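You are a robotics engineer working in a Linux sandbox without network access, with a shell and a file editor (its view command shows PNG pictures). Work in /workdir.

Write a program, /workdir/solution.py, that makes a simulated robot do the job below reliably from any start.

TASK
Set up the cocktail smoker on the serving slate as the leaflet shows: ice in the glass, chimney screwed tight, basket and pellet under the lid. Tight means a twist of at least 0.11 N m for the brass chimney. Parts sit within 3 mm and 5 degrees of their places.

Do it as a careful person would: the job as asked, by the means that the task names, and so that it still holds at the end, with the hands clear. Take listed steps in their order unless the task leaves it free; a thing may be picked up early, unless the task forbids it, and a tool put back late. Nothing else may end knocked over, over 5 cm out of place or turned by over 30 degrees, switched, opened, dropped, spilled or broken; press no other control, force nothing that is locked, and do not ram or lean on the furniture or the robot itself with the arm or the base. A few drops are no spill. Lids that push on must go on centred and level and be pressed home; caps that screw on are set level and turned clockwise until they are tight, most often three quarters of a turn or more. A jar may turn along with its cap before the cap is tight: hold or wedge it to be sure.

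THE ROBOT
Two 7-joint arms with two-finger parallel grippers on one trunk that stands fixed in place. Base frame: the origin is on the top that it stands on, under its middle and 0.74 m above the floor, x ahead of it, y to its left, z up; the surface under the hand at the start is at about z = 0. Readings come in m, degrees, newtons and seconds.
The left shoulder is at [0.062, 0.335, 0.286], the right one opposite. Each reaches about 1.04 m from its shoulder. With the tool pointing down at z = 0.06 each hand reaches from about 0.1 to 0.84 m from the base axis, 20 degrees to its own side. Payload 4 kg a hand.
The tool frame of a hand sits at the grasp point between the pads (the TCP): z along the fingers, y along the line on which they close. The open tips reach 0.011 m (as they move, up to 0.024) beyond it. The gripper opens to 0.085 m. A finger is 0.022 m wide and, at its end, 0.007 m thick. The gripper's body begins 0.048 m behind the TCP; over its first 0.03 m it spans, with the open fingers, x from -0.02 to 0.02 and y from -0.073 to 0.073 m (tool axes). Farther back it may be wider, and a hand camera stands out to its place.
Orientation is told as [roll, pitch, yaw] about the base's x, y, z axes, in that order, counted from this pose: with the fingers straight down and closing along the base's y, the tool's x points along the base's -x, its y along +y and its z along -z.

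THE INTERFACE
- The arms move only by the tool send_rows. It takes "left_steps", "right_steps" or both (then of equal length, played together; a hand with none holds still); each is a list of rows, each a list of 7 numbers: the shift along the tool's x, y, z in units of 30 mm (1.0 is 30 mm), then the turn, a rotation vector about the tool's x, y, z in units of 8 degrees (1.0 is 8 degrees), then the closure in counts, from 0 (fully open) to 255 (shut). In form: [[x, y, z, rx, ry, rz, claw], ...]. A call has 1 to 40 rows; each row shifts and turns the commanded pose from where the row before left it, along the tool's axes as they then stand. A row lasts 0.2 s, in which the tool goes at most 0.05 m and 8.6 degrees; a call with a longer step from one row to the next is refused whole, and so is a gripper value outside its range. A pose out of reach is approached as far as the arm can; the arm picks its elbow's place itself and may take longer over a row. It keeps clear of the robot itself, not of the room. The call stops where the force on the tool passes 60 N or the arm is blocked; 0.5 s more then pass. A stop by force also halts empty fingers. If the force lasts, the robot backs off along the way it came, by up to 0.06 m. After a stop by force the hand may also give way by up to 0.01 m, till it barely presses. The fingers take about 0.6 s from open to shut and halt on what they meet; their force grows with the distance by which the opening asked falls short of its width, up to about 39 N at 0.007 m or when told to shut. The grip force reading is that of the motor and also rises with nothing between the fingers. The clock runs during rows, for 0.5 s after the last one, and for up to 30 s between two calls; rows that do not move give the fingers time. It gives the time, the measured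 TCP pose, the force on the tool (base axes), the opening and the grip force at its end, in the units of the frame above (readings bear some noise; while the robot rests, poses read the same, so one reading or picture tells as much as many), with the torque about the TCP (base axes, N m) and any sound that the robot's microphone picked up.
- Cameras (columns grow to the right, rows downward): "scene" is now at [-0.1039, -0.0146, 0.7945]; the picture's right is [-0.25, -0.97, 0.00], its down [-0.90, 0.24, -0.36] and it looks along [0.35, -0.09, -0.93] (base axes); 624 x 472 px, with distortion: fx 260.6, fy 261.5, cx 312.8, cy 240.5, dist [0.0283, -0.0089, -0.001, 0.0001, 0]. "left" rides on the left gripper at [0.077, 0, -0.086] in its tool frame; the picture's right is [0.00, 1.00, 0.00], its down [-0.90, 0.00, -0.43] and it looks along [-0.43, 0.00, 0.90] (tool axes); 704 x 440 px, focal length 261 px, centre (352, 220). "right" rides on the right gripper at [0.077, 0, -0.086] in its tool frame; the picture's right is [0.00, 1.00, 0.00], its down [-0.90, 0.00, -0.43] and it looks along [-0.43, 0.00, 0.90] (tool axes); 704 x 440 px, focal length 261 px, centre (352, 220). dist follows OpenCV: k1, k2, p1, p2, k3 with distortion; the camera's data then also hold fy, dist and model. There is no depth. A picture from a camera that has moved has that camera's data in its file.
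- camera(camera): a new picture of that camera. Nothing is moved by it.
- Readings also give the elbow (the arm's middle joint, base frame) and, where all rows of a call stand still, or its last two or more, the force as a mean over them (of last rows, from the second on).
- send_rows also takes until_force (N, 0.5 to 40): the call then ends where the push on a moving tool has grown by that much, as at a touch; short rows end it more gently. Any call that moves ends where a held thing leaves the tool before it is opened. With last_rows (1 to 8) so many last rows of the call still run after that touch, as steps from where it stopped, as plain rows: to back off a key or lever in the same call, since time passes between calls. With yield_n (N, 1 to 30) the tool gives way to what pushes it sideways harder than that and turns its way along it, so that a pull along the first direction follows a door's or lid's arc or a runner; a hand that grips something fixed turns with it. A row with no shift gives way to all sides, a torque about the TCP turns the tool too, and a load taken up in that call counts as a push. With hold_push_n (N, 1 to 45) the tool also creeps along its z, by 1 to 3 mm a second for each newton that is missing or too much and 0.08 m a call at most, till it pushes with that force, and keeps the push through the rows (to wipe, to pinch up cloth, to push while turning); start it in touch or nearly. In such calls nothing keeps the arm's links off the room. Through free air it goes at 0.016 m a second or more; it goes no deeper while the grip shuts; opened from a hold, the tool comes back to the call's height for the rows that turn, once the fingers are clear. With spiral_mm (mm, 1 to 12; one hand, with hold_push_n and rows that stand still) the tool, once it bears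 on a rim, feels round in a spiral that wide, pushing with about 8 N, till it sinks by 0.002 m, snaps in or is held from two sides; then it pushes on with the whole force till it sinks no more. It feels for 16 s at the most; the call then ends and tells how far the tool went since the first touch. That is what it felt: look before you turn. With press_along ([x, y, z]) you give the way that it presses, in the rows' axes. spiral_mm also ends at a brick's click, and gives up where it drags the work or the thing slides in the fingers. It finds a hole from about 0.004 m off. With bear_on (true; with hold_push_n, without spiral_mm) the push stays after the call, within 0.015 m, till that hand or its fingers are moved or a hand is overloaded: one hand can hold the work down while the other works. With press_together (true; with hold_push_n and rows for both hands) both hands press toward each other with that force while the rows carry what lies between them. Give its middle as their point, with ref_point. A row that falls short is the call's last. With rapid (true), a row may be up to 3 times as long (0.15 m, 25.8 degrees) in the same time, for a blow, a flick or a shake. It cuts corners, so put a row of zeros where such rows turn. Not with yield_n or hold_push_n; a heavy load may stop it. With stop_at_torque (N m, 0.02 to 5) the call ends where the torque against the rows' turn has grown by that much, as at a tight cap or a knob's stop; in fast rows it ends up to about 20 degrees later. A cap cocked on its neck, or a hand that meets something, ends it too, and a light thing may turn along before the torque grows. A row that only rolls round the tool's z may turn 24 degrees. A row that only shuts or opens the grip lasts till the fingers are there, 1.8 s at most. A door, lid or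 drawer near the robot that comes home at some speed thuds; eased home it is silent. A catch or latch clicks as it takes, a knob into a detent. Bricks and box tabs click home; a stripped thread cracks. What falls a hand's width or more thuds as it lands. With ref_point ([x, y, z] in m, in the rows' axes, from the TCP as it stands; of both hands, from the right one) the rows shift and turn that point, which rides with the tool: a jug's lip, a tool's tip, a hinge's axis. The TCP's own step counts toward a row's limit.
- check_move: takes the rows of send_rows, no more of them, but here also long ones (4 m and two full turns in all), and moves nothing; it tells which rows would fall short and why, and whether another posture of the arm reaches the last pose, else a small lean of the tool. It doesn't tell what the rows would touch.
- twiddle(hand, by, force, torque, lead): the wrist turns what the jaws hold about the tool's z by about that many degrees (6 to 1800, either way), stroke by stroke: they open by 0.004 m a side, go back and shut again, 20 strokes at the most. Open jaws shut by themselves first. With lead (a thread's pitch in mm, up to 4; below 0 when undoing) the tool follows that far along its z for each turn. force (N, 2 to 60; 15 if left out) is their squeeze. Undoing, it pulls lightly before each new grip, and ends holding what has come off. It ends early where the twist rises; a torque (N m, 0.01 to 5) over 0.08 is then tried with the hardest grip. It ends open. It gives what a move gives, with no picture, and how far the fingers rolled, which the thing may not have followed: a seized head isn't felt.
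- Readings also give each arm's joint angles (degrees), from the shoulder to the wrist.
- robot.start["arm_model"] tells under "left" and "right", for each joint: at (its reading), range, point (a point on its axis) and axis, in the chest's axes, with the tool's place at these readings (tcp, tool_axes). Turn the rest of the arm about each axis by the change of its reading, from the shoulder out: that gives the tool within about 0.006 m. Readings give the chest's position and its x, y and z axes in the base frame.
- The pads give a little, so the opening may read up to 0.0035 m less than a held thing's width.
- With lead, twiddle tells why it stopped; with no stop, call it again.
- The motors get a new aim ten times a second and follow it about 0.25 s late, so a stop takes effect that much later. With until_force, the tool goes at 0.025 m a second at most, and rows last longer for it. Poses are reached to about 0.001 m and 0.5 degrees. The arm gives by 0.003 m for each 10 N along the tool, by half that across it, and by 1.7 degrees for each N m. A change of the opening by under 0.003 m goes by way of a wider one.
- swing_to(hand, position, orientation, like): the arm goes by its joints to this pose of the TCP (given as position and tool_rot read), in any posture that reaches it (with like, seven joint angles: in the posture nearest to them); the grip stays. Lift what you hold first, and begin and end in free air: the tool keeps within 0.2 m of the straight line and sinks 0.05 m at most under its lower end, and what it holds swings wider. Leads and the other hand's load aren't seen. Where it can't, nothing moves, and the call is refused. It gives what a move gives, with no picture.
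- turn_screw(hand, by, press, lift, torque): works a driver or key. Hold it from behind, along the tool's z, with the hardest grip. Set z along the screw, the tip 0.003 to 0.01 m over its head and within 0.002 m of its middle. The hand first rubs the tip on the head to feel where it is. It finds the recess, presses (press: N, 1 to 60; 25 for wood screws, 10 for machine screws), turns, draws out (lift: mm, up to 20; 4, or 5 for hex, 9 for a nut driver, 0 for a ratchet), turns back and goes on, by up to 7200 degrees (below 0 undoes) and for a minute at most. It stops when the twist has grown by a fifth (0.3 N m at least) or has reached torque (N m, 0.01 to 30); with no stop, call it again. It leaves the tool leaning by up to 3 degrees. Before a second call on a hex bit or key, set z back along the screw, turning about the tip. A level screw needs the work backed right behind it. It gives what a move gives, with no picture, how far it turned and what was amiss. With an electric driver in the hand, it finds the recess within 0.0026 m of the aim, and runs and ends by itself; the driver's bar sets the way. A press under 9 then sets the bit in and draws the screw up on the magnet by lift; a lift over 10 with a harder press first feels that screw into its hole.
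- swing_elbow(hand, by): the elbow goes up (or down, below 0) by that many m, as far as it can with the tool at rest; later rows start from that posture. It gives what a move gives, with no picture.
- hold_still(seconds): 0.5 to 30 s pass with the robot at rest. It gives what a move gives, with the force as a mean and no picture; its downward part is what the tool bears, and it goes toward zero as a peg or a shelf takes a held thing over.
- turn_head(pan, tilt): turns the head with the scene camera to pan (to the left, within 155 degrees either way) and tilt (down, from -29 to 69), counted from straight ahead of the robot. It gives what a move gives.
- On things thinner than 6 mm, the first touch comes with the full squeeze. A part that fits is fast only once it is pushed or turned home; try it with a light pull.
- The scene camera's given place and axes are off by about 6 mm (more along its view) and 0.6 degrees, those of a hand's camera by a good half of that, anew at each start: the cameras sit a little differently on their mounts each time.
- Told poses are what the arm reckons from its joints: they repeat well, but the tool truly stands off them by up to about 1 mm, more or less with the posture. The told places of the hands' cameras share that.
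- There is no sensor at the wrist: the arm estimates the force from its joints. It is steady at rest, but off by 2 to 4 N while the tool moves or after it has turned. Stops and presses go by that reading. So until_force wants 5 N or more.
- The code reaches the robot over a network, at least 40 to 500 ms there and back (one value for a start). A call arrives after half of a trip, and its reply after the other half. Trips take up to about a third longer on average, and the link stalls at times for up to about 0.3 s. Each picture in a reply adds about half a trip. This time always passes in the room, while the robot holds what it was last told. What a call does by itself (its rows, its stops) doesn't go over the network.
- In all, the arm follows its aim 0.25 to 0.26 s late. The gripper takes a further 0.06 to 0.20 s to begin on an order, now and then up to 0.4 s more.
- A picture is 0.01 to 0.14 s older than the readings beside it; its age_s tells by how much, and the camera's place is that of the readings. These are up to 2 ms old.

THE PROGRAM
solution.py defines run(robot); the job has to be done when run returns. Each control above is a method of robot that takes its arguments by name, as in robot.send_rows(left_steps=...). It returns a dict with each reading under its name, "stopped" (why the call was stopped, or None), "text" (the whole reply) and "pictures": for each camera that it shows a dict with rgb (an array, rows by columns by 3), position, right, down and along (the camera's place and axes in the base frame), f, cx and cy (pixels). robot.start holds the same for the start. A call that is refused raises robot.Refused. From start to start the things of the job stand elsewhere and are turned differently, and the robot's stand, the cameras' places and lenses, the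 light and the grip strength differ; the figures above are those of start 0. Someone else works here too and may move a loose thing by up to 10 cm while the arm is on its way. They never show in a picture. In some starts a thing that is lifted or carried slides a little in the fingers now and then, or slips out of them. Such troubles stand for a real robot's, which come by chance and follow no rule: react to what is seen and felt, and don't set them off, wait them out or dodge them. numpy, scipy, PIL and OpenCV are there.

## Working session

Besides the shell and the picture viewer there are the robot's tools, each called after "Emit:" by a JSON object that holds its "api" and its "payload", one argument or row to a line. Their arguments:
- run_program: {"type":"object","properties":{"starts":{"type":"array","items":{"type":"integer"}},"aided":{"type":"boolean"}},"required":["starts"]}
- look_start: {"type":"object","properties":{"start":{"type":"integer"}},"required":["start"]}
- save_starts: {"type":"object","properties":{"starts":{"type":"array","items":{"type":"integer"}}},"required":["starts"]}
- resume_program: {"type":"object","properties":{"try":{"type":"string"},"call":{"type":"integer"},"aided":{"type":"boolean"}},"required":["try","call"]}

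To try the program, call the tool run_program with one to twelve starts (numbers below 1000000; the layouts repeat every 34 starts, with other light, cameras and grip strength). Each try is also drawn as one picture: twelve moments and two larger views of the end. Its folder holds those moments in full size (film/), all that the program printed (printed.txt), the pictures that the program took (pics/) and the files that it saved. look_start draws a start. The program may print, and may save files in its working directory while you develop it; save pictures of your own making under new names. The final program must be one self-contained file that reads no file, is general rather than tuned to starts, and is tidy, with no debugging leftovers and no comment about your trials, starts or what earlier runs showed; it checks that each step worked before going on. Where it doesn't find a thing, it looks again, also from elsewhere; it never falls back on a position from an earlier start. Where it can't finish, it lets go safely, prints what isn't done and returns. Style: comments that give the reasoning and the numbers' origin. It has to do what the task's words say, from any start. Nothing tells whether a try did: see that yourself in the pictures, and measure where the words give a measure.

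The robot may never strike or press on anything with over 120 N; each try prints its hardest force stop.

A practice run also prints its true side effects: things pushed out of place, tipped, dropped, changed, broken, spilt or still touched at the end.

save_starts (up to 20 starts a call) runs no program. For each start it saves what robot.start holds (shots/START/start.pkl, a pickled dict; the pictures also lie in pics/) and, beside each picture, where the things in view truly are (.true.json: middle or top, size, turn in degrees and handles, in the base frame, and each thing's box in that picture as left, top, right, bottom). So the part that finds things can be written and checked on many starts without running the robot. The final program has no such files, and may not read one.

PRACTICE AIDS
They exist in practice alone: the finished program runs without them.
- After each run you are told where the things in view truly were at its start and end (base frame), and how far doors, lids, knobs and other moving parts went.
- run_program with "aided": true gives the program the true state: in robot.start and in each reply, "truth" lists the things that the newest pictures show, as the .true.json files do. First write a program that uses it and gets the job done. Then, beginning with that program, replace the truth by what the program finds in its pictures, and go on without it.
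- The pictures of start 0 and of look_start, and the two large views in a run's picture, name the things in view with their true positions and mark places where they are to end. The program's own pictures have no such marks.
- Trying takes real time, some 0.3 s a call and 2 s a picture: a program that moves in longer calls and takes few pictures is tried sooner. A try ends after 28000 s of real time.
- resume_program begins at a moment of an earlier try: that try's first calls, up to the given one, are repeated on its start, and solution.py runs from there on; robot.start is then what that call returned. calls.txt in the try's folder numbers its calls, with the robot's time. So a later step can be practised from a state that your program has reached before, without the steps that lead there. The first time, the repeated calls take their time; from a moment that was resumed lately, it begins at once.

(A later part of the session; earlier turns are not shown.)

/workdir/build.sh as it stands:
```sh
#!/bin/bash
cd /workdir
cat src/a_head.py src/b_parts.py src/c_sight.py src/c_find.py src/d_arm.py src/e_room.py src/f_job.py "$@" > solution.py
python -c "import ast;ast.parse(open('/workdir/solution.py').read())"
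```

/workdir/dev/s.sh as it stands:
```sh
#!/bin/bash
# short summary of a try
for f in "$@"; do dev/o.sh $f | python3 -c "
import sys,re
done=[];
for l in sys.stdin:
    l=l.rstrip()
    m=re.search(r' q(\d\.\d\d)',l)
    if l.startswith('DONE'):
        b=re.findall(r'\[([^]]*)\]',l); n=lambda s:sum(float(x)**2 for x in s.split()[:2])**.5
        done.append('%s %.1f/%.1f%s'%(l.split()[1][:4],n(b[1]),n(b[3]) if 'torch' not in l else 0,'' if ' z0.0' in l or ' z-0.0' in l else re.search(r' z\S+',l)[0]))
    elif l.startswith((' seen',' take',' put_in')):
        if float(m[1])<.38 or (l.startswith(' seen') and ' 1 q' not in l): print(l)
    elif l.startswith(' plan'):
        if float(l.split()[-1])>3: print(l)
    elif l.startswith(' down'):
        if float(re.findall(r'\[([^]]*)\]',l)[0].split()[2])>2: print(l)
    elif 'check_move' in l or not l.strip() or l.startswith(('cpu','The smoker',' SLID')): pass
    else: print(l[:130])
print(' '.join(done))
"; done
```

```bash
cd /workdir && cat src/f_job.py
```

```text
# ---------------------------------------------------------------------------------------------
# The job.
# ---------------------------------------------------------------------------------------------

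# (x, y, yaw) of each hand, from which the cameras see all of the table that the hands reach.
LOOKOUTS = {"right": ((0.33, -0.47, 100), (0.50, -0.32, 180), (0.48, -0.05, 180), (0.27, -0.08, 270),
                      (0.24, -0.10, 180)),
            "left": ((0.50, 0.17, 180), (0.30, 0.15, 240), (0.22, 0.08, 180), (0.20, -0.15, 90))}
LANDMARKS = (SLATE, TOP, SEAL, LID, CHIMNEY)    # plain enough to be found by raw cameras
KIT = (*LANDMARKS, DISH, TORCH, PELLET, BASKET, GLASS, ICE)
SURE = 0.3          # a part that is there matches by 0.4 to 0.8
ROUND_CHIMNEY = 0.05    # an opening that leaves 6 mm on each side of the chimney
MOVES_A_PART = 14   # two do for a part, and five more mend a fall


class Job:
    def __init__(self, robot):
        self.arms = [Arm(robot, "right"), Arm(robot, "left")]
        self.arm = self.arms[0]     # the one at work; the other is parked
        self.room = Room()
        self.done = []
        self.held, self.hold, self.pick = None, None, None    # the part in hand, how, and from where
        self.tried = {part: [] for part in KIT}      # the grips that were used on each part
        self.refuted = {part: [] for part in KIT}    # the places at which it turned out not to be
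        self.close = []             # the last close views
        self.nudges = {ICE: 3, CHIMNEY: 3}    # how often each may still be pushed to the middle
        self.surveys = 0
        self.calibrated = self.tight = False

    # Getting about -------------------------------------------------------------------------

    def way(self, arm, goal, floor):
        balls = loaded_balls(arm.opening, self.held, self.hold) if self.held else hand_balls(arm.opening)
        ways = self.room.ways(arm, goal, balls, floor)
        return next((way for way in ways if arm.can_follow(thinned(way, 20))), ways[0])

    def travel(self, goal):
        arm, width = self.arm, self.arm.opening
        if self.held:
            # Low, so that the part has not far to fall should it slip.
            arm.move(*self.way(arm, goal, 0))
            self.check_hold(width)
        else:
            # On a long way the hand keeps above all loose parts, in case one has been moved.
            arm.move(*self.way(arm, goal, 0.15 * (np.linalg.norm((goal - arm.pose)[:2]) > 0.08)), pace=0.045)

    def withdraw(self, arm):
        """Takes the empty hand up and round to the front of its shoulder, with the elbow up."""
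        pose = arm.pose
        out = (pose[:3] - arm.shoulder) * [1, 1, 0]
        spot = arm.shoulder + unit(out) * np.clip(np.linalg.norm(out), 0.25, 0.55)
        goal = arm.upright([*spot[:2], ALOFT], np.clip(arm.winding(pose), -150, 150))
        if pose[2] < 0.25:
            arm.reach_for(*self.way(arm, goal, 0.2), pace=0.045)
        else:
            arm.reach_for(raised(pose, ALOFT - pose[2]))
        arm.swing(arm.front)

    def park(self, arm):
        """The arms don't know of each other's hands, so the idle one waits out at its side."""
        if not arm.parked:
            self.withdraw(arm)
            arm.swing(arm.rest)
            arm.parked = True

    def use(self, arm):
        self.park(self.arms[arm is self.arms[0]])
        self.arm = arm
        if arm.parked:
            arm.swing(arm.front)
            arm.parked = False
        elif abs(arm.read("joint angles")[2]) > 30:    # the elbow has drifted to one side
            self.withdraw(arm)

    def shortlists(self, arms, planner, changeover):
        """Puts to work, in turn, the arms that have options, and gives them with these."""
        lists = {arm: cheapest(planner(arm), 20) for arm in arms}
        for _, arm in cheapest((lists[arm][0][0] + changeover * arm.parked, arm) for arm in arms if lists[arm]):
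            self.use(arm)
            yield arm, lists[arm]

    # Looking -------------------------------------------------------------------------------

    def survey(self):
        """Looks over the whole table, each time from somewhat different places."""
        aside = np.array([0.03 * np.sin(2.4 * self.surveys), 0, 0, 35 * np.sin(1.1 * self.surveys), 0])
        self.surveys += 1
        views = []
        for arm in sorted(self.arms, key=lambda arm: arm.parked):
            self.use(arm)
            for x, y, yaw in LOOKOUTS[arm.side]:
                arm.reach_for(arm.unwound(aside + [x, y, 0.33, yaw, 0]), pace=0.045)
                views.append(arm.look())
        if not self.calibrated:
            self.chart(views, LANDMARKS)
            self.calibrate(list(views))
        self.chart(views, KIT)

    def chart(self, views, parts):
        sweep = Sweep(views, (-0.1, -0.6), (0.7, 0.4))
        at = {part: self.room.at[part] for part in (SLATE, *self.done) if self.done}
        for part in parts:
            if part not in at:
                fallen = bool(self.tried[part] or self.refuted[part])
                quality, place = sweep.find(part, at, fallen, self.refuted[part])
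                if quality > (0.45 if part in FLOORS else 0.2) * self.calibrated:
                    at[part] = place
        columns = [circle(radius + 0.015, 0)[:, :3] + foot for foot, _, radius in COLUMNS]
        self.room.at = at
        self.room.clutter = sweep.clutter(columns + [carry(place, part.points) for part, place in at.items()])
        if SLATE not in at:
            self.calibrated = False
            raise Setback("the serving slate is not in sight")

    def calibrate(self, views):
        """Finds how each camera sits: seen with the wrist turned three ways, the parts must agree."""
        for arm in sorted(self.arms, key=lambda arm: arm.parked):
            self.use(arm)
            out = (self.room.at[SLATE][:3, 3] - arm.shoulder) * [1, 1, 0]
            spot = arm.shoulder + unit(out) * np.clip(np.linalg.norm(out), 0.33, 0.6)
            for winding in (-110, 0, 110):
                self.travel(self.room.cleared(arm.upright([*spot[:2], 0.17], winding)))
                views.append(arm.look())
        leeways = {part: leeway(10, 0.1, 0.05, 5) for part in self.room.at}
        things = fit(views, self.room.at, leeways, (6, 6, 5, 4, 3, 2), self.arms)
        # The arms' reckonings differ by a millimetre or two, so each ends on its own views.
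        for arm in self.arms:
            fit([view for view in views if view.arm is arm], things, leeways, FINE, [arm])
        self.calibrated = True

    def look(self):
        view = self.arm.look()
        for part in STEPS:
            if part in self.room.at and part not in self.done and is_gone(view, self.room.at, part):
                self.refuted[part].append(self.room.at.pop(part))
                raise Setback(f"the {part.name} is not where it was")
        return view

    def look_closely(self, point, arms, overhead):
        """Two views of the point, a quarter turn apart if that can be."""
        for arm, options in self.shortlists(arms, lambda arm: self.room.vantages(arm, point, overhead), 3):
            self.close = []
            for apart, weight in ((0, 0.002), (90, 0.025)):
                here = arm.pose
                ranked = cheapest((cost + weight * abs(abs(pose[3] - here[3]) - apart), pose) for cost, pose in options)
                for _, pose in ranked[:25]:
                    if arm.can_follow(arm.arc(here, pose)):
                        self.travel(pose)
                        self.close.append(self.look())
                        break
            if self.close:
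                return
        raise Setback("neither hand can come close")

    def inspect(self, part, lead, arms):
        """Looks closely at the lead, and tells whether the part is there."""
        heights, middle = carry(lead, part.points)[:, 2], carry(lead, part.middle) * [1, 1, 0]
        seated = self.is_over_seat(part, lead)
        in_glass = seated and part is ICE
        self.look_closely(middle + UP * heights.max(), arms, overhead=in_glass)
        if seated:
            under = dict.fromkeys((SLATE, STEPS[part]), leeway(0.5, 0.3, 0.1, 0.3))
            self.room.at = fit(self.close, {**self.room.at, part: lead}, under, FINE)
        # On a flat floor, a part's height and tilt are known.
        loose = leeway(3, 1, 1, 10) if seated and not in_glass else leeway(3, 0.05, 0.3, 10)
        quality, place = best_fit(self.close, self.room.at, part, [lead], loose)
        if seated and quality < 1.3 * SURE:
            quality, place = best_fit(self.close, self.room.at, part, [lead, *askew(part, self.target(part))], loose)
        elif not seated and (self.tried[part] or quality < SURE):
            floor = frame(middle + UP * heights.min())
            quality, place = best_fit(self.close, self.room.at, part, [lead] + [floor @ lie for lie in lies(part, True)])
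        if quality > SURE:
            self.room.at[part] = place
        return quality > SURE

    def find(self, part):
        leads = [self.room.at[part]] if part in self.room.at else []
        if self.tried[part] and not any(self.is_over_seat(part, lead) for lead in leads):
            leads.append(self.target(part))    # it may have slipped into its place
        for lead in leads:
            if self.inspect(part, lead, self.arms):
                return
            self.refuted[part].append(lead)
        raise Setback(f"the {part.name} is not found")

    # Where the parts belong ------------------------------------------------------------------

    def target(self, part):
        support = STEPS[part]
        x, y, _ = carry(self.room.at[support], [RECESSES.get(part, 0), 0, support.height])
        z = part.seat + THREAD * (part is CHIMNEY)
        # The leaflet has the torch's nozzle across the slate, and the ice square to it.
        return standing(x, y, z, bearing(self.room.at[SLATE][:, 0]) + 90)

    def is_over_seat(self, part, place):
        off = (place - self.target(part))[:3, 3]
        return np.hypot(*off[:2]) < 0.015 and off[2] > -0.01

    def is_home(self, part):
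        """Within the task's 3 mm and 5 degrees, less what the cameras may be off by."""
        place, target = self.room.at[part], self.target(part)
        off = (place - target)[:3, 3]
        turned = abs(wrap(bearing(place[:, 0]) - bearing(target[:, 0]))) * (part is TORCH)
        if part is ICE:
            return self.is_over_seat(part, place)
        return np.hypot(*off[:2]) < 0.0025 and -0.01 < off[2] < 0.003 and max(tilt(place), turned) < 4

    def to_axis(self, part):
        """The level shift that would bring the part over the middle of the glass's recess."""
        return (self.target(GLASS) - self.room.at[part])[:3, 3] * [1, 1, 0]

    # Handling ------------------------------------------------------------------------------

    def choose(self, part, planner):
        """The best (pick, put) that an arm can follow; that arm is then at work."""
        def untried(arm):
            for cost, pick, put in planner(arm):
                cost += 0.5 * sum(arm is other and abs(wrap(pick[3] - yaw)) < 20 for other, yaw in self.tried[part])
                yield cost, arm.unwound(pick), arm.unwound(put)

        for arm, options in self.shortlists(self.arms, untried, 0.3):
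            for _, pick, put in options[:80]:
                lifted, over = raised(pick, 0.04), raised(put, 0.05)
                if arm.can_follow([*arm.arc(arm.pose, backed(pick, 0.04)), pick, lifted, *arm.arc(lifted, over), put]):
                    return pick, put
        raise Setback(f"neither hand can get at the {part.name}")

    def check_hold(self, width):
        if abs(self.arm.opening - width) > 0.004:
            raise Setback(f"the {self.held.name} is not held as it should be")

    def take(self, part, pick, width):
        arm, room = self.arm, self.room
        before = room.at[part]
        arm.grip(width + SPARE)
        self.travel(clear_of(part, before, pick))
        # A last look, for the part may have been moved meanwhile.
        views = [view for view in self.close if view.arm is arm] + [self.look()]
        things = fit(views, room.at, {part: leeway(2, 0.3, 0.2, 5)})
        if match(views[-1:], things, part) < 0.7 * SURE:
            raise Setback(f"the {part.name} is not where it was")
        change = things[part] @ np.linalg.inv(before)
        pick = np.array([*carry(change, pick[:3]), pick[3] + bearing(change[:, 0]), pick[4]])
        self.tried[part].append((arm, pick[3]))
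        arm.move(pick, pace=0.005, until_force=10)
        arm.grip(0)
        self.held, self.hold, self.pick = part, np.linalg.inv(arm.frame) @ things[part], pick
        del room.at[part]
        self.check_hold(width)
        # The fingers have drawn it to their middle; the picture tells the rest.
        view = arm.look()
        aside = carry(np.linalg.inv(view.tool) @ things[part], part.middle)[1]
        expected = frame(-aside * view.tool[:3, 1]) @ things[part]
        loose = leeway(0.5, 0.05, 0.1 + 2 * (tilt(expected) > 4), 3)
        self.hold = np.linalg.inv(view.tool) @ fit([view], {**room.at, part: expected}, {part: loose}, FINE)[part]
        depth = part.rim - part.seat if self.is_over_seat(part, expected) else 0.01
        arm.move(raised(pick, depth + 0.015), pace=0.01)
        self.check_hold(width)

    def watch(self):
        """A view past the held part, which also tells how far it has slid down in the fingers."""
        view = self.arm.look()
        guesses = [frame(-slid * UP) @ view.tool @ self.hold for slid in (0, 0.003, 0.006, 0.009)]
        _, place = best_fit([view], {}, self.held, guesses, leeway(0.05, 2, 0.3, 5), FINE)
        change = step_between(guesses[0], place)
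        if np.linalg.norm(change[:3]) > 0.001 or np.linalg.norm(change[3:]) > 0.03:
            self.hold = np.linalg.inv(view.tool) @ place
        view.cover(carry(view.tool @ self.hold, self.held.points))
        return view

    def pose_for(self, yaw):
        """The tool pose, at about that yaw, in which the held part stands upright in its place."""
        target = self.target(self.held)
        pose = np.array([0, 0, 0, yaw, -lean(frame(0, FINGERS_DOWN) @ self.hold, 0)])
        if self.held.period:
            pose[3] += wrap(bearing(target[:, 0]) - bearing((tool_frame(pose) @ self.hold)[:, 0]), self.held.period)
        return shifted(pose, (target - tool_frame(pose) @ self.hold)[:3, 3])

    def let_go(self, spare=0.008):
        arm, part, place = self.arm, self.held, self.arm.frame @ self.hold
        arm.grip(arm.opening + spare)
        self.room.at[part], self.held = place, None
        arm.reach_for(clear_of(part, place, arm.pose), pace=0.01)
        self.open_up()

    def open_up(self):
        self.arm.reach_for(self.room.cleared(self.arm.pose))
        self.arm.grip(FULL_OPENING)

    def set_down(self, pose):
        self.travel(raised(pose, 0.025))
        self.arm.reach_for(raised(pose, -0.006), pace=0.002, until_force=6)
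        self.let_go(SPARE)

    def stand_up(self, part):
        pick, put = self.choose(part, lambda arm: self.room.rightings(arm, part))
        self.take(part, pick, part.waist[1])
        self.set_down(put)

    def put_in(self, part):
        pick, put = self.choose(part, lambda arm: self.room.transfers(arm, part, self.target(part)))
        arm, room, support, depth = self.arm, self.room, STEPS[part], part.rim - part.seat
        self.take(part, pick, part.grip[1])
        # First the camera, not the part, comes over the place: so it sees it whole and square on.
        over = raised(self.pose_for(put[3]), depth + 0.018)
        halts = [shifted(over, turn("z", put[3]) @ [by, 0, 0]) for by in (0.07, 0.035, -0.04)]
        self.travel(min(halts, key=lambda halt: room.stance_cost(arm, halt, arm.opening, rise=0.02) > 4))
        views = [self.watch()]
        for _ in range(3):
            self.travel(raised(self.pose_for(put[3]), depth + 0.012))
            views.append(self.watch())
            things = fit(views, room.at, {support: leeway(2, 1, 0.2, 1)})
            if match(views, things, support) < 0.7 * SURE:
                self.done = [other for other in self.done if other is not support]
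                raise Setback(f"the {support.name} is not where it was")
            room.at = things
            # The fingers don't fit into the glass: they let the ice go with their tips just inside.
            put = raised(self.pose_for(put[3]), (depth - part.grip[0] - 0.003) * (part is ICE))
            arm.reach_for(raised(self.pose_for(put[3]), depth + 0.004), raised(put, -0.005 * (part is not ICE)),
                          pace=0.002, until_force=6)
            self.check_hold(part.grip[1])
            if arm.pose[2] - put[2] > 0.0025:    # it has caught on the rim
                arm.roll(0, hold_push_n=6, spiral_mm=3)
                self.check_hold(part.grip[1])
            if arm.pose[2] - put[2] < 0.004:
                self.let_go(0.005 if part is ICE else 0.008)
                room.at[part] = self.target(part)
                return
        raise Setback(f"the {part.name} does not go in")

    def centre_ice(self):
        """The fingers cannot grip the ice in the glass; shut, they slide it by its top."""
        arm, place, by = self.arm, self.room.at[ICE], self.to_axis(ICE)
        point = place[:3, 3] + UP * (ICE.height + tip_reach(0))
        poses = [arm.upright(point, winding) for winding in range(-120, 121, 30)]
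        pose = min(poses, key=lambda pose: self.room.stance_cost(arm, pose, 0, (ICE, GLASS)))
        arm.grip(0)
        self.travel(raised(pose, 0.05))
        arm.reach_for(raised(pose, -0.005), pace=0.002, until_force=6)
        if abs(arm.pose[2] - pose[2]) < 0.005:
            arm.reach_for(shifted(arm.pose, by), hold_push_n=6)
            self.room.at[ICE] = frame(by) @ place
        arm.reach_for(raised(arm.pose, 0.05), pace=0.01)
        self.open_up()

    def come_over_chimney(self):
        """Gives the pose from which the hand can grip the chimney and turn it by half a turn."""
        options = []
        for arm, middle in product(self.arms, (0, 35, -35, 70, -70)):
            point = grip_pose(CHIMNEY, self.room.at[CHIMNEY], 0, 0)[:3]
            cost = max(self.room.stance_cost(arm, arm.upright(point, middle + by), ROUND_CHIMNEY, (CHIMNEY, TOP))
                       for by in range(-90, 91, 30))
            options.append((min(cost, 50) + 2 * arm.parked, middle, arm))
        _, middle, arm = cheapest(options)[0]
        if arm is not self.arm and not self.inspect(CHIMNEY, self.room.at[CHIMNEY], [arm]):
            raise Setback("the brass chimney is not found")
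        pose = arm.upright(grip_pose(CHIMNEY, self.target(CHIMNEY), 0, 0)[:3], middle + 90)
        arm.grip(ROUND_CHIMNEY)
        self.travel(raised(pose, 0.03))
        return pose

    def grip_chimney(self, pose):
        self.arm.move(pose, pace=0.01)
        self.arm.grip(0)
        if abs(self.arm.opening - CHIMNEY.grip[1]) > 0.004:
            raise Setback("the brass chimney is not between the fingers")

    def screw(self, half_turns):
        """Turns the chimney home in strokes. Pushing down on it wedges the top on its seal, which
        then slips only at twice the twist that is asked for, and so spares the thread."""
        pose, arm, gripping, free = self.come_over_chimney(), self.arm, [], []
        # The seal holds 0.015 N m for each newton of push; over 15 N a weak grip slides down.
        # The last strokes are short, to feel it come tight.
        for by, push in [(180, 10)] * half_turns + [(20, 15)] * 8:
            self.grip_chimney(pose)
            arm.roll(by, pause=3, hold_push_n=push)
            twist = arm.read("moment")[2]
            arm.grip(ROUND_CHIMNEY, back=0.006)    # the arm has given way by about that much
            if by < 180:    # the reading's zero depends on how far the wrist is turned
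                gripping.append(twist)
                free.append(arm.read("moment")[2])
            # A mean of three readings is off by about 0.05 N m: so much is added to the task's 0.11.
            self.tight = len(gripping) >= 3 and np.mean(gripping[-3:]) - np.mean(free) > 0.16
            if self.tight:
                break
            arm.roll(-by)
        arm.reach_for(raised(arm.pose, 0.03), pace=0.01)
        self.room.at[CHIMNEY] = standing(0, 0, -THREAD) @ self.target(CHIMNEY)
        self.open_up()

    def centre_top(self):
        """Screwing shoves the top about within its play. It is eased back by its chimney."""
        pose, arm, by = self.come_over_chimney(), self.arm, self.to_axis(CHIMNEY)
        self.grip_chimney(pose)
        arm.reach_for(raised(arm.pose, 0.002), raised(shifted(arm.pose, by), 0.002),
                      raised(shifted(arm.pose, by), -0.002), pace=0.001)
        arm.grip(ROUND_CHIMNEY)
        arm.reach_for(raised(arm.pose, 0.03), pace=0.01)
        for part in (TOP, CHIMNEY):
            self.room.at[part] = frame(by) @ self.room.at[part]
        self.open_up()

    # The whole -----------------------------------------------------------------------------

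    def advance(self, part):
        """Sees how the part stands, and makes the one move that it needs next."""
        self.find(part)
        place = self.room.at[part]
        if tilt(place) > 30:
            self.stand_up(part)
        elif not self.is_home(part):
            self.put_in(part)
        elif part is CHIMNEY and place[2, 3] > part.seat + THREAD / 2:
            self.screw(half_turns=6)    # its thread takes three turns
        elif part is CHIMNEY and not self.tight:
            self.screw(half_turns=1)
        elif self.nudges.get(part) and np.linalg.norm(self.to_axis(part)) > 0.0017:
            self.nudges[part] -= 1
            self.centre_ice() if part is ICE else self.centre_top()
        else:
            self.done.append(part)

    def recover(self):
        """Puts back what is in the hand, and takes the hand clear."""
        arm = self.arm
        if self.held and arm.opening > 0.005:
            self.set_down(self.pick)
        elif arm.pose[2] < 0.25:
            self.held = None
            arm.grip(arm.opening + 0.008)
            arm.reach_for(backed(arm.pose, 0.04), raised(backed(arm.pose, 0.04), 0.06), pace=0.02)
        self.withdraw(arm)
        arm.grip(FULL_OPENING)


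def run(robot):
    job = Job(robot)
    moves, lost = dict.fromkeys(STEPS, 0), True
    while (part := next((part for part in STEPS if part not in job.done), None)) and moves[part] < MOVES_A_PART:
        moves[part] += 1
        try:
            if lost:
                job.recover()
                job.survey()
                lost = False
            job.advance(part)
        except (Setback, robot.Refused) as setback:
            print(f"{part.name}: {setback}; looking again")
            lost = True
    try:
        if lost:
            job.recover()
        job.park(job.arm)
    except (Setback, robot.Refused) as setback:
        print(f"The {job.arm.side} hand could not be taken clear: {setback}")
    undone = [part.name for part in STEPS if part not in job.done]
    print("Not done: " + ", ".join(undone) if undone else "The smoker is set up.")
```

```bash
cd /workdir && cat dev/wrap.py; cat dev/o.sh; cat dev/ed.py
```

```text
# ---- dev harness
import pickle,time as _t
LOG=[]; SNAP={}; RESUME=None; TR={}; OUT=[' ']; QUIET=True
_print=print
def P(*a): OUT.append(' '.join(str(x) for x in a))
print=P
def mm(v): return '['+' '.join('%.1f'%(1000*x) for x in v)+']'
class Proxy:
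    def __init__(s,r): s.r=r; s.start=r.start; s.Refused=r.Refused; s.n=0; s.take(r.start)
    def take(s,rep):
        for t in rep.get('truth',[]): TR[t['name']]=t
    def __getattr__(s,k):
        def f(**kw):
            s.n+=1
            rep=getattr(s.r,k)(**kw); s.take(rep)
            if k!='camera':
                ex=[l[:100] for l in rep['text'].split('\n') if l and not l.startswith(('left_','right_','chest','head','time_s','truth','stops so far')) and 'joints allow' not in l and 'by as much as was asked' not in l]
                if k=='check_move':
                    ex=[l[l.index('(row'):][:45] for l in rep['text'].split('\n') if 'fall short' in l][:1]
                    if ex and 'check_move' in OUT[-1]: OUT[-1]+='+'; ex=[]
                if k=='swing_to' or 'hold_push_n' in kw: ex=[l for l in ex if 'ound' in l]
                if ex: P('   #%d'%s.n,k,ex)
            return rep
        return f
def tpl(p):
    t=TR.get(p.name)
    if not t: return None
    c=np.array(t['centre']); a=np.radians(t['yaw'])
    if p is TORCH: c[:2]-=.0088*np.array([np.cos(a),np.sin(a)])
    return standing(c[0],c[1],t['foot_top_z'][0],t['yaw'])
def terr(p,place):
    t=tpl(p)
    if t is None: return ''
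    if TR[p.name]['tilt']>20:
        q=carry(place,p.points); return 'miderr'+mm((carry(place,p.middle)-TR[p.name]['centre']))+' ttilt %s'%TR[p.name]['tilt']
    return 'err'+mm((place-t)[:3,3])+(' y%.1f'%wrap(bearing(place[:,0])-bearing(t[:,0]),p.period) if p.period else '')+' ttilt %s'%TR[p.name]['tilt']
def trel(p):
    t=tpl(p); s=tpl(STEPS[p])
    if t is None: return ''
    return 'true rel'+mm((t[:3,3]-carry(s,[RECESSES.get(p,0),0,0]))[:2])+' z%.1f'%(1000*(t[2,3]-p.seat))
_look=Arm.look
def look(s):
    pic=s.robot.camera(camera=s.side)["pictures"][s.side]
    class R:
        def camera(_,camera): return {'pictures':{camera:pic}}
    r=s.robot; s.robot=R(); v=_look(s); s.robot=r
    d=dict(pic); d['png']=cv2.imencode('.png',d.pop('rgb'))[1]
    import inspect
    d.update(tag='/'.join(f.function for f in inspect.stack(0)[1:5] if f.function not in('look','f','w')),cam=s.side,truth=dict(TR),read={k:x for k,x in s.reply.items() if k.startswith(s.side+'_') or k=='time_s'},mount=s.mount.copy(),
      at={p.name:x for p,x in J.room.at.items()},done=[p.name for p in J.done],held=J.held and J.held.name,hold=J.hold,n=r.n,part=J.part)
    v.i=len(LOG); LOG.append(d); return v
Arm.look=look
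_bf=best_fit
def best_fit(views,things,part,guesses,*a):
    q,pl=_bf(views,things,part,guesses,*a)
    if len(views)==2: P('  seen',part.name,views[0].arm.side[0],'v%d'%views[0].i,len(guesses),'q%.2f'%q,mm(pl[:3,3]),'tilt %.1f'%tilt(pl),terr(part,pl))
    if len(views)==1:
        c=step_between(guesses[0],pl)
        if np.linalg.norm(c[:3])>.001 or np.linalg.norm(c[3:6 if part.period else 5])>.03 or q<.3: P('  SLID v%d q%.2f'%(views[0].i,q),mm(c[:3]),np.degrees(c[3:]).round(1),terr(part,pl))
    return q,pl
_match=match
def match(views,things,part):
    q=_match(views,things,part)
    import sys
    fn=sys._getframe(1).f_code.co_name
    if fn in('take','put_in'): P('  '+fn,part.name,'v%d q%.2f'%(views[-1].i,q),'moved',mm((things[part]-J.room.at[part])[:3,3]),terr(part,things[part]))
    return q
_find=Sweep.find
def find(s,part,things,fallen,refuted):
    q,pl=_find(s,part,things,fallen,refuted)
    if J.calibrated and (fallen or q<.36): P('  chart',part.name,'q%.2f'%q,pl is not None and mm(pl[:3,3])+' tilt %.0f '%tilt(pl)+terr(part,pl))
    return q,pl
Sweep.find=find
_Job=Job
class Job(_Job):
    def __init__(s,r):
        global J; J=s; s.part=None; _Job.__init__(s,r); s.r=r
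    def advance(s,part):
        s.part=part.name
        cl=dict(zip(s.room.clutter.__code__.co_freevars,[c.cell_contents for c in s.room.clutter.__closure__]))
        SNAP[s.r.n]=dict(part=part.name,arms=[(a.mount,a.bias.copy(),a.looks,a.parked,a.claw) for a in s.arms],arm=s.arms.index(s.arm),at={p.name:x for p,x in s.room.at.items()},done=[p.name for p in s.done],field=cl['field'],tight=s.tight,tried=[p.name for p in KIT if s.tried[p]])
        _Job.advance(s,part)
        if part in s.done: P('DONE',part.name,'off',mm((s.room.at[part]-s.target(part))[:3,3]),trel(part),'axis',mm(-s.to_axis(part)[:2]),mm((tpl(part)[:3,3]-carry(tpl(SLATE),[GLASS_RECESS,0,0]))[:2]) if TR else '','t',s.arm.reply['time_s'],'#%d'%s.r.n)
    def survey(s):
        global RESUME
        if not RESUME: return _Job.survey(s)
        RESUME=None
    def recover(s):
        if not RESUME: return _Job.recover(s)
        d=pickle.load(open('/workdir/runs/%s/snap.pkl'%RESUME[0],'rb'))[RESUME[1]]; N={p.name:p for p in KIT}
        for a,x in zip(s.arms,d['arms']): a.mount,a.bias,a.looks,a.parked,a.claw=x; a.note(a.reply)
        s.arm=s.arms[d['arm']]; s.room.at={N[k]:x for k,x in d['at'].items()}; s.done=[N[k] for k in d['done']]; s.tight=d['tight']; s.calibrated=True; s.surveys=1
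        for k in d['tried']: s.tried[N[k]].append((None,0))
        field=d['field']
        def distance(points):
            cells=(points-[-.1,-.6,0])/.004; w=np.clip(cells,0,np.array(field.shape)-1)
            return .004*(ndimage.map_coordinates(field,w.T,order=1)+np.linalg.norm(cells-w,axis=1))
        s.room.clutter=distance
    def choose(s,part,planner):
        pick,put=_Job.choose(s,part,planner); P('  plan',s.arm.side,pick[3:].round(),put[3:].round(),'cost %.1f'%s.room.stance_cost(s.arm,pick,part.grip[1]+SPARE,(part,))); return pick,put
    def check_hold(s,w):
        import sys
        f=sys._getframe(1)
        if f.f_code.co_name=='put_in': P('  down',mm((s.arm.pose-f.f_locals['put'])[:3]),'F',s.arm.read('force'),trel(s.held))
        try: _Job.check_hold(s,w)
        except Setback: P('  opening',s.arm.opening,mm(s.arm.pose[:3])); raise
    def grip_chimney(s,p): _Job.grip_chimney(s,p); s.g=s.arm.read('grasp_force')
    def open_up(s):
        import sys
        f=sys._getframe(1)
        if f.f_code.co_name=='screw': P('  twists',np.round(np.array(f.f_locals['gripping'])-np.mean(f.f_locals['free']),2),'g',s.g)
        _Job.open_up(s)
_run=run
def run(robot):
    t0=_t.process_time()
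    try: _run(Proxy(robot))
    finally:
        pickle.dump(LOG,open('log.pkl','wb')); pickle.dump(SNAP,open('snap.pkl','wb'))
        P('cpu %.0f'%(_t.process_time()-t0),'pics',len(LOG))
        open('out.txt','w').write('\n'.join(OUT)+'\n')
        _print('\n'.join([o[:70] for o in OUT if not o.startswith((' ','DONE'))][-7:]))
#!/bin/bash
for f in "$@"; do echo "== $f"; sed -E 's/ ttilt 0$//; s/(rocks|ice|rim|smoke|brass|mesh|wood|snuffer|bar|serving) //g; s/ F \[[^]]*\]//; s/true rel/T/; s/ moved \[[^]]*\]//; s/ +/ /g' $f/out.txt | cut -c1-150; done
def sub(f,a,b):
    f='/workdir/'+f; s=open(f).read(); assert s.count(a)==1,(f,a,s.count(a)); open(f,'w').write(s.replace(a,b))
def between(f,a,z,b):
    f='/workdir/'+f; s=open(f).read(); i=s.index(a); j=s.index(z,i); open(f,'w').write(s[:i]+b+s[j:])
```

```bash
cd /workdir && ./build.sh dev/wrap.py && tail -3 solution.py | cut -c1-100
```

```text
        P('cpu %.0f'%(_t.process_time()-t0),'pics',len(LOG))
        open('out.txt','w').write('\n'.join(OUT)+'\n')
        _print('\n'.join([o[:70] for o in OUT if not o.startswith((' ','DONE'))][-7:]))
```

Emit:
{"api": "run_program", "payload": {
  "starts": [3445,3418,3453,3454,3421,3422,3423,3424],
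  "aided": true
}}

```text
start 3445: the program ran to its end; ended at 1041 s after 515 calls; force stops 0; side effects: none; picture: runs/036_start3445/film.png
truly, at the start (base frame, m): serving slate middle [0.302, -0.121, 0.009], turned -86.0 degrees; rocks glass middle [0.135, 0.18, 0.042], turned 66.0 degrees; ice block middle [0.426, -0.144, 0.018], turned -174.0 degrees; rim seal middle [0.208, 0.067, 0.006], turned -5.0 degrees; smoke top middle [0.425, 0.091, 0.018], turned -90.0 degrees; mesh basket middle [0.107, -0.189, 0.012], turned -84.0 degrees; wood pellet middle [0.199, -0.009, 0.016], turned -52.0 degrees; snuffer lid middle [0.413, -0.036, 0.035], turned 22.0 degrees; bar torch middle [0.192, -0.247, 0.054], turned -160.0 degrees; brass chimney middle [0.127, -0.112, 0.014], turned 30.0 degrees; smoker leaflet middle [0.579, -0.075, 0.133], turned -90.0 degrees; ice dish middle [0.33, 0.105, 0.005], turned -90.0 degrees; button plate middle [0.425, 0.28, 0.014], turned -90.0 degrees; plate rest middle [0.425, 0.28, 0.006], turned -90.0 degrees; thumb nut middle [0.34, 0.215, 0.01], turned -90.0 degrees; thumb nut middle [0.285, 0.215, 0.01], turned -90.0 degrees
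truly, at the end (base frame, m): serving slate middle [0.302, -0.121, 0.009], turned -86.0 degrees; rocks glass middle [0.301, -0.094, 0.05], turned 46.0 degrees; smoke top middle [0.3, -0.095, 0.106], turned 165.0 degrees; snuffer lid middle [0.301, -0.096, 0.159], turned 2.0 degrees; bar torch middle [0.316, -0.178, 0.062], turned 4.0 degrees; valve holder middle [0.32, 0.645, 0.009], turned -90.0 degrees
The smoker is set up.
cpu 54 pics 91

start 3418: the program ran to its end; ended at 1413 s after 723 calls; force stops 0; side effects: none; picture: runs/036_start3418/film.png
truly, at the start (base frame, m): serving slate middle [0.404, -0.315, 0.009], turned 72.0 degrees; rocks glass middle [0.196, -0.012, 0.042], turned -79.0 degrees; ice block middle [0.202, 0.091, 0.018], turned -134.0 degrees; rim seal middle [0.26, -0.109, 0.006], turned -99.0 degrees; smoke top middle [0.436, -0.112, 0.018], turned -74.0 degrees; mesh basket middle [0.214, -0.318, 0.012], turned -65.0 degrees; wood pellet middle [0.291, -0.248, 0.016], turned -114.0 degrees; snuffer lid middle [0.162, -0.112, 0.035], turned 148.0 degrees; bar torch middle [0.342, -0.12, 0.054], turned 75.0 degrees; brass chimney middle [0.176, -0.252, 0.014], turned -146.0 degrees; smoker leaflet middle [0.629, -0.175, 0.133], turned -90.0 degrees; ice dish middle [0.38, 0.005, 0.005], turned -90.0 degrees; thumb nut middle [0.39, 0.115, 0.01], turned -90.0 degrees; button plate middle [0.475, 0.18, 0.014], turned -90.0 degrees; plate rest middle [0.475, 0.18, 0.006], turned -90.0 degrees; thumb nut middle [0.335, 0.115, 0.01], turned -90.0 degrees
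truly, at the end (base frame, m): serving slate middle [0.405, -0.315, 0.009], turned 72.0 degrees; rocks glass middle [0.396, -0.34, 0.05], turned -145.0 degrees; smoke top middle [0.396, -0.341, 0.106], turned -162.0 degrees; snuffer lid middle [0.395, -0.342, 0.159], turned 112.0 degrees; bar torch middle [0.414, -0.256, 0.062], turned 160.0 degrees
brass chimney: the brass chimney is not held as it should be; looking 
brass chimney: stopped in row 1 (left hand): the held thing left the t
brass chimney: stopped in row 22 (right hand): the held thing left the
brass chimney: stopped in row 12 (right hand): the held thing left the
The smoker is set up.
cpu 107 pics 136

start 3453: the program ran to its end; ended at 1001 s after 539 calls; force stops 0; side effects: none; picture: runs/036_start3453/film.png
truly, at the start (base frame, m): serving slate middle [0.355, -0.162, 0.009], turned -84.0 degrees; rocks glass middle [0.226, -0.267, 0.042], turned -27.0 degrees; ice block middle [0.303, -0.027, 0.018], turned -24.0 degrees; rim seal middle [0.133, -0.032, 0.006], turned -80.0 degrees; smoke top middle [0.475, -0.005, 0.018], turned -90.0 degrees; mesh basket middle [0.313, -0.291, 0.012], turned 158.0 degrees; wood pellet middle [0.366, -0.292, 0.016], turned 119.0 degrees; snuffer lid middle [0.214, -0.151, 0.035], turned -10.0 degrees; bar torch middle [0.43, -0.312, 0.054], turned 32.0 degrees; brass chimney middle [0.262, -0.384, 0.014], turned 24.0 degrees; smoker leaflet middle [0.629, -0.125, 0.133], turned -90.0 degrees; ice dish middle [0.38, 0.055, 0.005], turned -90.0 degrees; thumb nut middle [0.39, 0.165, 0.01], turned -90.0 degrees; button plate middle [0.475, 0.23, 0.014], turned -90.0 degrees; plate rest middle [0.475, 0.23, 0.006], turned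 -90.0 degrees; thumb nut middle [0.335, 0.165, 0.01], turned -90.0 degrees
truly, at the end (base frame, m): serving slate middle [0.356, -0.162, 0.009], turned -84.0 degrees; rocks glass middle [0.354, -0.135, 0.05], turned -8.0 degrees; smoke top middle [0.353, -0.135, 0.106], turned -18.0 degrees; snuffer lid middle [0.352, -0.135, 0.159], turned -2.0 degrees; bar torch middle [0.371, -0.219, 0.062], turned 6.0 degrees
The smoker is set up.
cpu 54 pics 93

start 3454: the program ran to its end; ended at 937 s after 564 calls; force stops 0; side effects: none; picture: runs/036_start3454/film.png
truly, at the start (base frame, m): serving slate middle [0.31, -0.075, 0.009], turned -90.0 degrees; rocks glass middle [0.179, 0.11, 0.042], turned 99.0 degrees; ice block middle [0.367, 0.148, 0.018], turned 130.0 degrees; rim seal middle [0.179, -0.116, 0.006], turned -112.0 degrees; smoke top middle [0.425, 0.045, 0.018], turned -90.0 degrees; mesh basket middle [0.2, -0.314, 0.012], turned 30.0 degrees; wood pellet middle [0.282, -0.262, 0.016], turned 76.0 degrees; snuffer lid middle [0.425, -0.075, 0.035], turned -154.0 degrees; bar torch middle [0.08, -0.074, 0.054], turned -173.0 degrees; brass chimney middle [0.384, -0.255, 0.014], turned 75.0 degrees; ice dish middle [0.33, 0.105, 0.005], turned -90.0 degrees; smoker leaflet middle [0.579, -0.075, 0.133], turned -90.0 degrees; thumb nut middle [0.34, 0.215, 0.01], turned -90.0 degrees; button plate middle [0.425, 0.28, 0.014], turned -90.0 degrees; plate rest middle [0.425, 0.28, 0.006], turned -90.0 degrees; thumb nut middle [0.285, 0.215, 0.01], turned -90.0 degrees
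truly, at the end (base frame, m): serving slate middle [0.31, -0.076, 0.009], turned -90.0 degrees; rocks glass middle [0.312, -0.048, 0.05], turned 62.0 degrees; smoke top middle [0.31, -0.048, 0.106], turned -48.0 degrees; snuffer lid middle [0.311, -0.048, 0.159], turned -133.0 degrees; bar torch middle [0.318, -0.133, 0.062], turned 0.0 degrees; valve holder middle [0.32, 0.645, 0.009], turned -90.0 degrees
The smoker is set up.
cpu 56 pics 95

start 3421: the program ran to its end; ended at 1083 s after 610 calls; force stops 0; side effects: none; picture: runs/036_start3421/film.png
truly, at the start (base frame, m): serving slate middle [0.315, -0.112, 0.009], turned -89.0 degrees; rocks glass middle [0.135, 0.04, 0.042], turned 110.0 degrees; ice block middle [0.462, 0.025, 0.018], turned 175.0 degrees; rim seal middle [0.136, -0.107, 0.006], turned 27.0 degrees; smoke top middle [0.447, -0.063, 0.018], turned -88.0 degrees; mesh basket middle [0.359, -0.417, 0.012], turned 108.0 degrees; wood pellet middle [0.342, -0.311, 0.016], turned 101.0 degrees; snuffer lid middle [0.16, -0.284, 0.035], turned -34.0 degrees; bar torch middle [0.452, -0.337, 0.054], turned -66.0 degrees; brass chimney middle [0.426, -0.232, 0.014], turned -57.0 degrees; smoker leaflet middle [0.629, -0.125, 0.133], turned -90.0 degrees; ice dish middle [0.38, 0.055, 0.005], turned -90.0 degrees; thumb nut middle [0.39, 0.165, 0.01], turned -90.0 degrees; button plate middle [0.475, 0.23, 0.014], turned -90.0 degrees; plate rest middle [0.475, 0.23, 0.006], turned -90.0 degrees; thumb nut middle [0.335, 0.165, 0.01], turned -90.0 degrees
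truly, at the end (base frame, m): serving slate middle [0.315, -0.112, 0.009], turned -89.0 degrees; rocks glass middle [0.317, -0.084, 0.05], turned 82.0 degrees; smoke top middle [0.316, -0.085, 0.106], turned -138.0 degrees; snuffer lid middle [0.316, -0.086, 0.159], turned -86.0 degrees; bar torch middle [0.325, -0.17, 0.062], turned 0.0 degrees
rim seal: the rim seal is not where it was; looking again
The smoker is set up.
cpu 70 pics 109

start 3422: the program ran to its end; ended at 1103 s after 557 calls; force stops 0; side effects: none; picture: runs/036_start3422/film.png
truly, at the start (base frame, m): serving slate middle [0.28, -0.114, 0.009], turned -84.0 degrees; rocks glass middle [0.153, 0.07, 0.042], turned -36.0 degrees; ice block middle [0.405, 0.126, 0.018], turned -177.0 degrees; rim seal middle [0.128, -0.04, 0.006], turned -103.0 degrees; smoke top middle [0.417, -0.019, 0.018], turned -96.0 degrees; mesh basket middle [0.252, 0.034, 0.012], turned -73.0 degrees; wood pellet middle [0.083, -0.143, 0.016], turned 87.0 degrees; snuffer lid middle [0.4, -0.191, 0.035], turned -68.0 degrees; bar torch middle [0.29, -0.261, 0.054], turned 47.0 degrees; brass chimney middle [0.226, -0.341, 0.014], turned -143.0 degrees; smoker leaflet middle [0.579, -0.075, 0.133], turned -90.0 degrees; ice dish middle [0.33, 0.105, 0.005], turned -90.0 degrees; thumb nut middle [0.34, 0.215, 0.01], turned -90.0 degrees; button plate middle [0.425, 0.28, 0.014], turned -90.0 degrees; thumb nut middle [0.285, 0.215, 0.01], turned -90.0 degrees; plate rest middle [0.425, 0.28, 0.006], turned -90.0 degrees
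truly, at the end (base frame, m): serving slate middle [0.28, -0.114, 0.009], turned -84.0 degrees; rocks glass middle [0.279, -0.086, 0.05], turned -57.0 degrees; smoke top middle [0.278, -0.086, 0.106], turned -63.0 degrees; mesh basket middle [0.279, -0.087, 0.14], turned -80.0 degrees; wood pellet middle [0.279, -0.086, 0.147], turned 169.0 degrees; snuffer lid middle [0.279, -0.085, 0.159], turned -60.0 degrees; bar torch middle [0.296, -0.17, 0.062], turned 6.0 degrees; brass chimney middle [0.278, -0.086, 0.128], turned -136.0 degrees; valve holder middle [0.32, 0.645, 0.009], turned -90.0 degrees
snuffer lid: the snuffer lid is not where it was; looking again
The smoker is set up.
cpu 70 pics 99

start 3423: the program ran to its end; ended at 1160 s after 601 calls; force stops 0; side effects: none; picture: runs/036_start3423/film.png
truly, at the start (base frame, m): serving slate middle [0.28, -0.162, 0.009], turned -91.0 degrees; rocks glass middle [0.159, -0.003, 0.042], turned -167.0 degrees; ice block middle [0.425, -0.369, 0.018], turned 164.0 degrees; rim seal middle [0.108, -0.11, 0.006], turned 85.0 degrees; smoke top middle [0.425, -0.055, 0.018], turned -90.0 degrees; mesh basket middle [0.138, -0.233, 0.012], turned 124.0 degrees; wood pellet middle [0.238, -0.014, 0.016], turned -35.0 degrees; snuffer lid middle [0.236, -0.385, 0.035], turned 127.0 degrees; bar torch middle [0.309, -0.349, 0.054], turned 99.0 degrees; brass chimney middle [0.406, -0.18, 0.014], turned -180.0 degrees; smoker leaflet middle [0.579, -0.175, 0.133], turned -90.0 degrees; ice dish middle [0.33, 0.005, 0.005], turned -90.0 degrees; thumb nut middle [0.34, 0.115, 0.01], turned -90.0 degrees; thumb nut middle [0.285, 0.115, 0.01], turned -90.0 degrees; button plate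 middle [0.425, 0.18, 0.014], turned -90.0 degrees; plate rest middle [0.425, 0.18, 0.006], turned -90.0 degrees
truly, at the end (base frame, m): serving slate middle [0.28, -0.163, 0.009], turned -91.0 degrees; rocks glass middle [0.282, -0.135, 0.05], turned -176.0 degrees; smoke top middle [0.281, -0.134, 0.106], turned -28.0 degrees; snuffer lid middle [0.281, -0.135, 0.159], turned 108.0 degrees; bar torch middle [0.288, -0.221, 0.062], turned -1.0 degrees
smoke top: the smoke top is not where it was; looking again
The smoker is set up.
cpu 71 pics 104

start 3424: the program ran to its end; ended at 869 s after 511 calls; force stops 0; side effects: none; picture: runs/036_start3424/film.png
truly, at the start (base frame, m): serving slate middle [0.31, -0.075, 0.009], turned -90.0 degrees; rocks glass middle [0.229, 0.113, 0.042], turned 138.0 degrees; ice block middle [0.206, -0.184, 0.018], turned -49.0 degrees; rim seal middle [0.202, -0.048, 0.006], turned -85.0 degrees; smoke top middle [0.425, 0.045, 0.018], turned -90.0 degrees; mesh basket middle [0.253, -0.314, 0.012], turned 155.0 degrees; wood pellet middle [0.318, -0.241, 0.016], turned 164.0 degrees; snuffer lid middle [0.378, -0.289, 0.035], turned 2.0 degrees; bar torch middle [0.103, -0.006, 0.054], turned 25.0 degrees; brass chimney middle [0.129, -0.178, 0.014], turned 145.0 degrees; smoker leaflet middle [0.582, -0.081, 0.133], turned -90.0 degrees; ice dish middle [0.33, 0.105, 0.005], turned -90.0 degrees; button plate middle [0.425, 0.28, 0.014], turned -90.0 degrees; plate rest middle [0.425, 0.28, 0.006], turned -90.0 degrees; thumb nut middle [0.34, 0.215, 0.01], turned -90.0 degrees; thumb nut middle [0.285, 0.215, 0.01], turned -90.0 degrees
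truly, at the end (base frame, m): serving slate middle [0.31, -0.075, 0.009], turned -90.0 degrees; rocks glass middle [0.312, -0.047, 0.05], turned 101.0 degrees; smoke top middle [0.31, -0.048, 0.106], turned -27.0 degrees; snuffer lid middle [0.31, -0.047, 0.159], turned 3.0 degrees; bar torch middle [0.319, -0.134, 0.062], turned 1.0 degrees; valve holder middle [0.32, 0.645, 0.009], turned -90.0 degrees
The smoker is set up.
cpu 55 pics 91
```

```bash
cd /workdir && dev/s.sh runs/036*
```

```text
== runs/036_start3418
 opening 0.008 [179.9 -254.8 63.5]
chimney: the chimney is not held as it should be; looking again
 #266 send_rows ['stopped in row 1 (left hand): the held thing left the tool; the commanded pose is now the measured o']
chimney: stopped in row 1 (left hand): the held thing left the tool; the commanded pose is now the measured one; looking again
 chart chimney q0.47 [161.2 -252.3 9.1] tilt 52 miderr[-0.4 -0.7 0.5] ttilt 51
 seen chimney r v62 51 q0.47 [161.8 -251.6 8.8] tilt 51.2 miderr[0.3 0.0 0.4] ttilt 51
 take chimney v64 q0.36 miderr[0.3 0.2 -0.1] ttilt 51
 #318 send_rows ['stopped in row 22 (right hand): the held thing left the tool; the commanded pose is now the measured']
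chimney: stopped in row 22 (right hand): the held thing left the tool; the commanded pose is now the measured one; looking again
 chart chimney q0.54 [314.5 -31.5 27.7] tilt 180 miderr[0.5 -0.5 -0.1] ttilt 180
 seen chimney l v75 51 q0.54 [314.1 -31.8 27.6] tilt 179.8 miderr[0.2 -0.8 -0.2] ttilt 180
 #372 send_rows ['stopped in row 12 (right hand): the held thing left the tool; the commanded pose is now the measured']
chimney: stopped in row 12 (right hand): the held thing left the tool; the commanded pose is now the measured one; looking again
 chart chimney q0.47 [371.8 50.5 9.1] tilt 52 miderr[0.1 -0.4 0.5] ttilt 51
 seen chimney l v88 51 q0.50 [371.5 50.4 9.2] tilt 51.0 miderr[-0.2 -0.9 0.8] ttilt 51
 plan right [219. -4.] [150. 47.] cost 7.6
 seen chimney r v92 51 q0.47 [247.3 54.6 -0.3] tilt 0.0 err[1.3 -0.4 -0.3]
 twists [0.22 0.31 0.27] g 43.4
glas 1.8/1.8 bloc 1.4/0.8 seal 0.0/1.8 top 1.0/2.3 chim 0.0/0.7 bask 0.0/0.7 pell 0.0/0.7 lid 1.4/1.4 torc 1.1/0.0
== runs/036_start3421
seal: the seal is not where it was; looking again
 chart seal q0.68 [197.2 -102.3 0.3] tilt 0 err[-0.8 -0.3 0.3]
 down [0.8 -0.7 6.0] T[1.0 -1.0] z4.0
 twists [ 0.3 0.12 -0.02 0.19 0.23 0.27] g 41.6
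glas 1.8/1.8 bloc 2.2/0.5 seal 0.0/1.1 top 1.4/1.5 chim 0.0/1.8 bask 1.0/2.5 pell 0.0/2.5 lid 1.0/2.5 torc 0.2/0.0
== runs/036_start3422
 twists [0.18 0.27 0.14] g 24.3
lid: the lid is not where it was; looking again
 chart lid q0.51 [413.3 -123.6 -0.1] tilt 0 err[1.3 -0.6 -0.1]
glas 1.2/1.2 bloc 1.4/2.2 seal 0.0/1.5 top 0.0/0.9 chim 0.0/0.9 bask 1.0/1.2 pell 1.0/1.9 lid 1.4/2.2 torc 1.4/0.0
== runs/036_start3423
 down [0.7 0.0 7.1] T[0.0 0.0] z4.0
top: the top is not where it was; looking again
 chart top q0.63 [430.5 -111.4 0.0] tilt 0 err[0.5 -0.4 0.0]
 twists [0.16 0.07 0.05 0.41] g 27.8
 seen chimney l v68 1 q0.29 [279.7 -135.4 115.2] tilt 2.9 err[-4.3 0.6 1.2]
 seen chimney l v68 20 q0.58 [284.3 -136.5 115.0] tilt 0.5 err[0.3 -0.5 1.0]
glas 1.1/1.1 bloc 1.4/0.5 seal 0.0/1.1 top 1.0/1.8 chim 0.0/1.1 bask 1.0/1.1 pell 1.0/0.5 lid 1.0/0.5 torc 0.2/0.0
== runs/036_start3424
 down [0.2 -0.3 7.3] T[0.0 1.0] z5.0
 take chimney v49 q0.35 err[1.0 0.1 0.8]
 twists [0.31 0.27 0.3 ] g 23.1
 plan left [204. -30.] [180. -30.] cost 11.2
glas 1.0/1.0 bloc 0.0/1.0 seal 0.0/1.0 top 1.0/1.4 chim 0.0/0.0 bask 1.0/1.0 pell 1.0/1.4 lid 1.0/0.0 torc 1.2/0.0
== runs/036_start3445
 down [0.0 1.1 6.6] T[-1.0 1.0] z7.0
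 twists [0.17 0.15 0.25] g 20.0
glas 1.0/1.0 bloc 0.0/1.0 seal 0.0/1.0 top 1.0/2.0 chim 0.0/1.9 bask 0.0/1.9 pell 0.0/1.9 lid 1.4/3.1 torc 1.2/0.0
== runs/036_start3453
 down [1.4 -0.1 7.0] T[1.0 0.0] z7.0
 twists [0.31 0.25 0.3 ] g 37.3
glas 1.2/1.2 bloc 1.0/2.1 seal 1.0/1.8 top 1.0/2.0 chim 0.0/0.8 bask 0.0/0.8 pell 0.0/0.8 lid 1.0/1.4 torc 0.3/0.0
== runs/036_start3454
 twists [0.2 0.14 0. 0.24 0.26] g 38.6
glas 0.0/0.0 bloc 1.4/1.4 seal 0.0/0.0 top 1.0/1.0 chim 0.0/0.0 bask 1.0/1.0 pell 1.0/2.0 lid 1.0/1.0 torc 1.3/0.0
```

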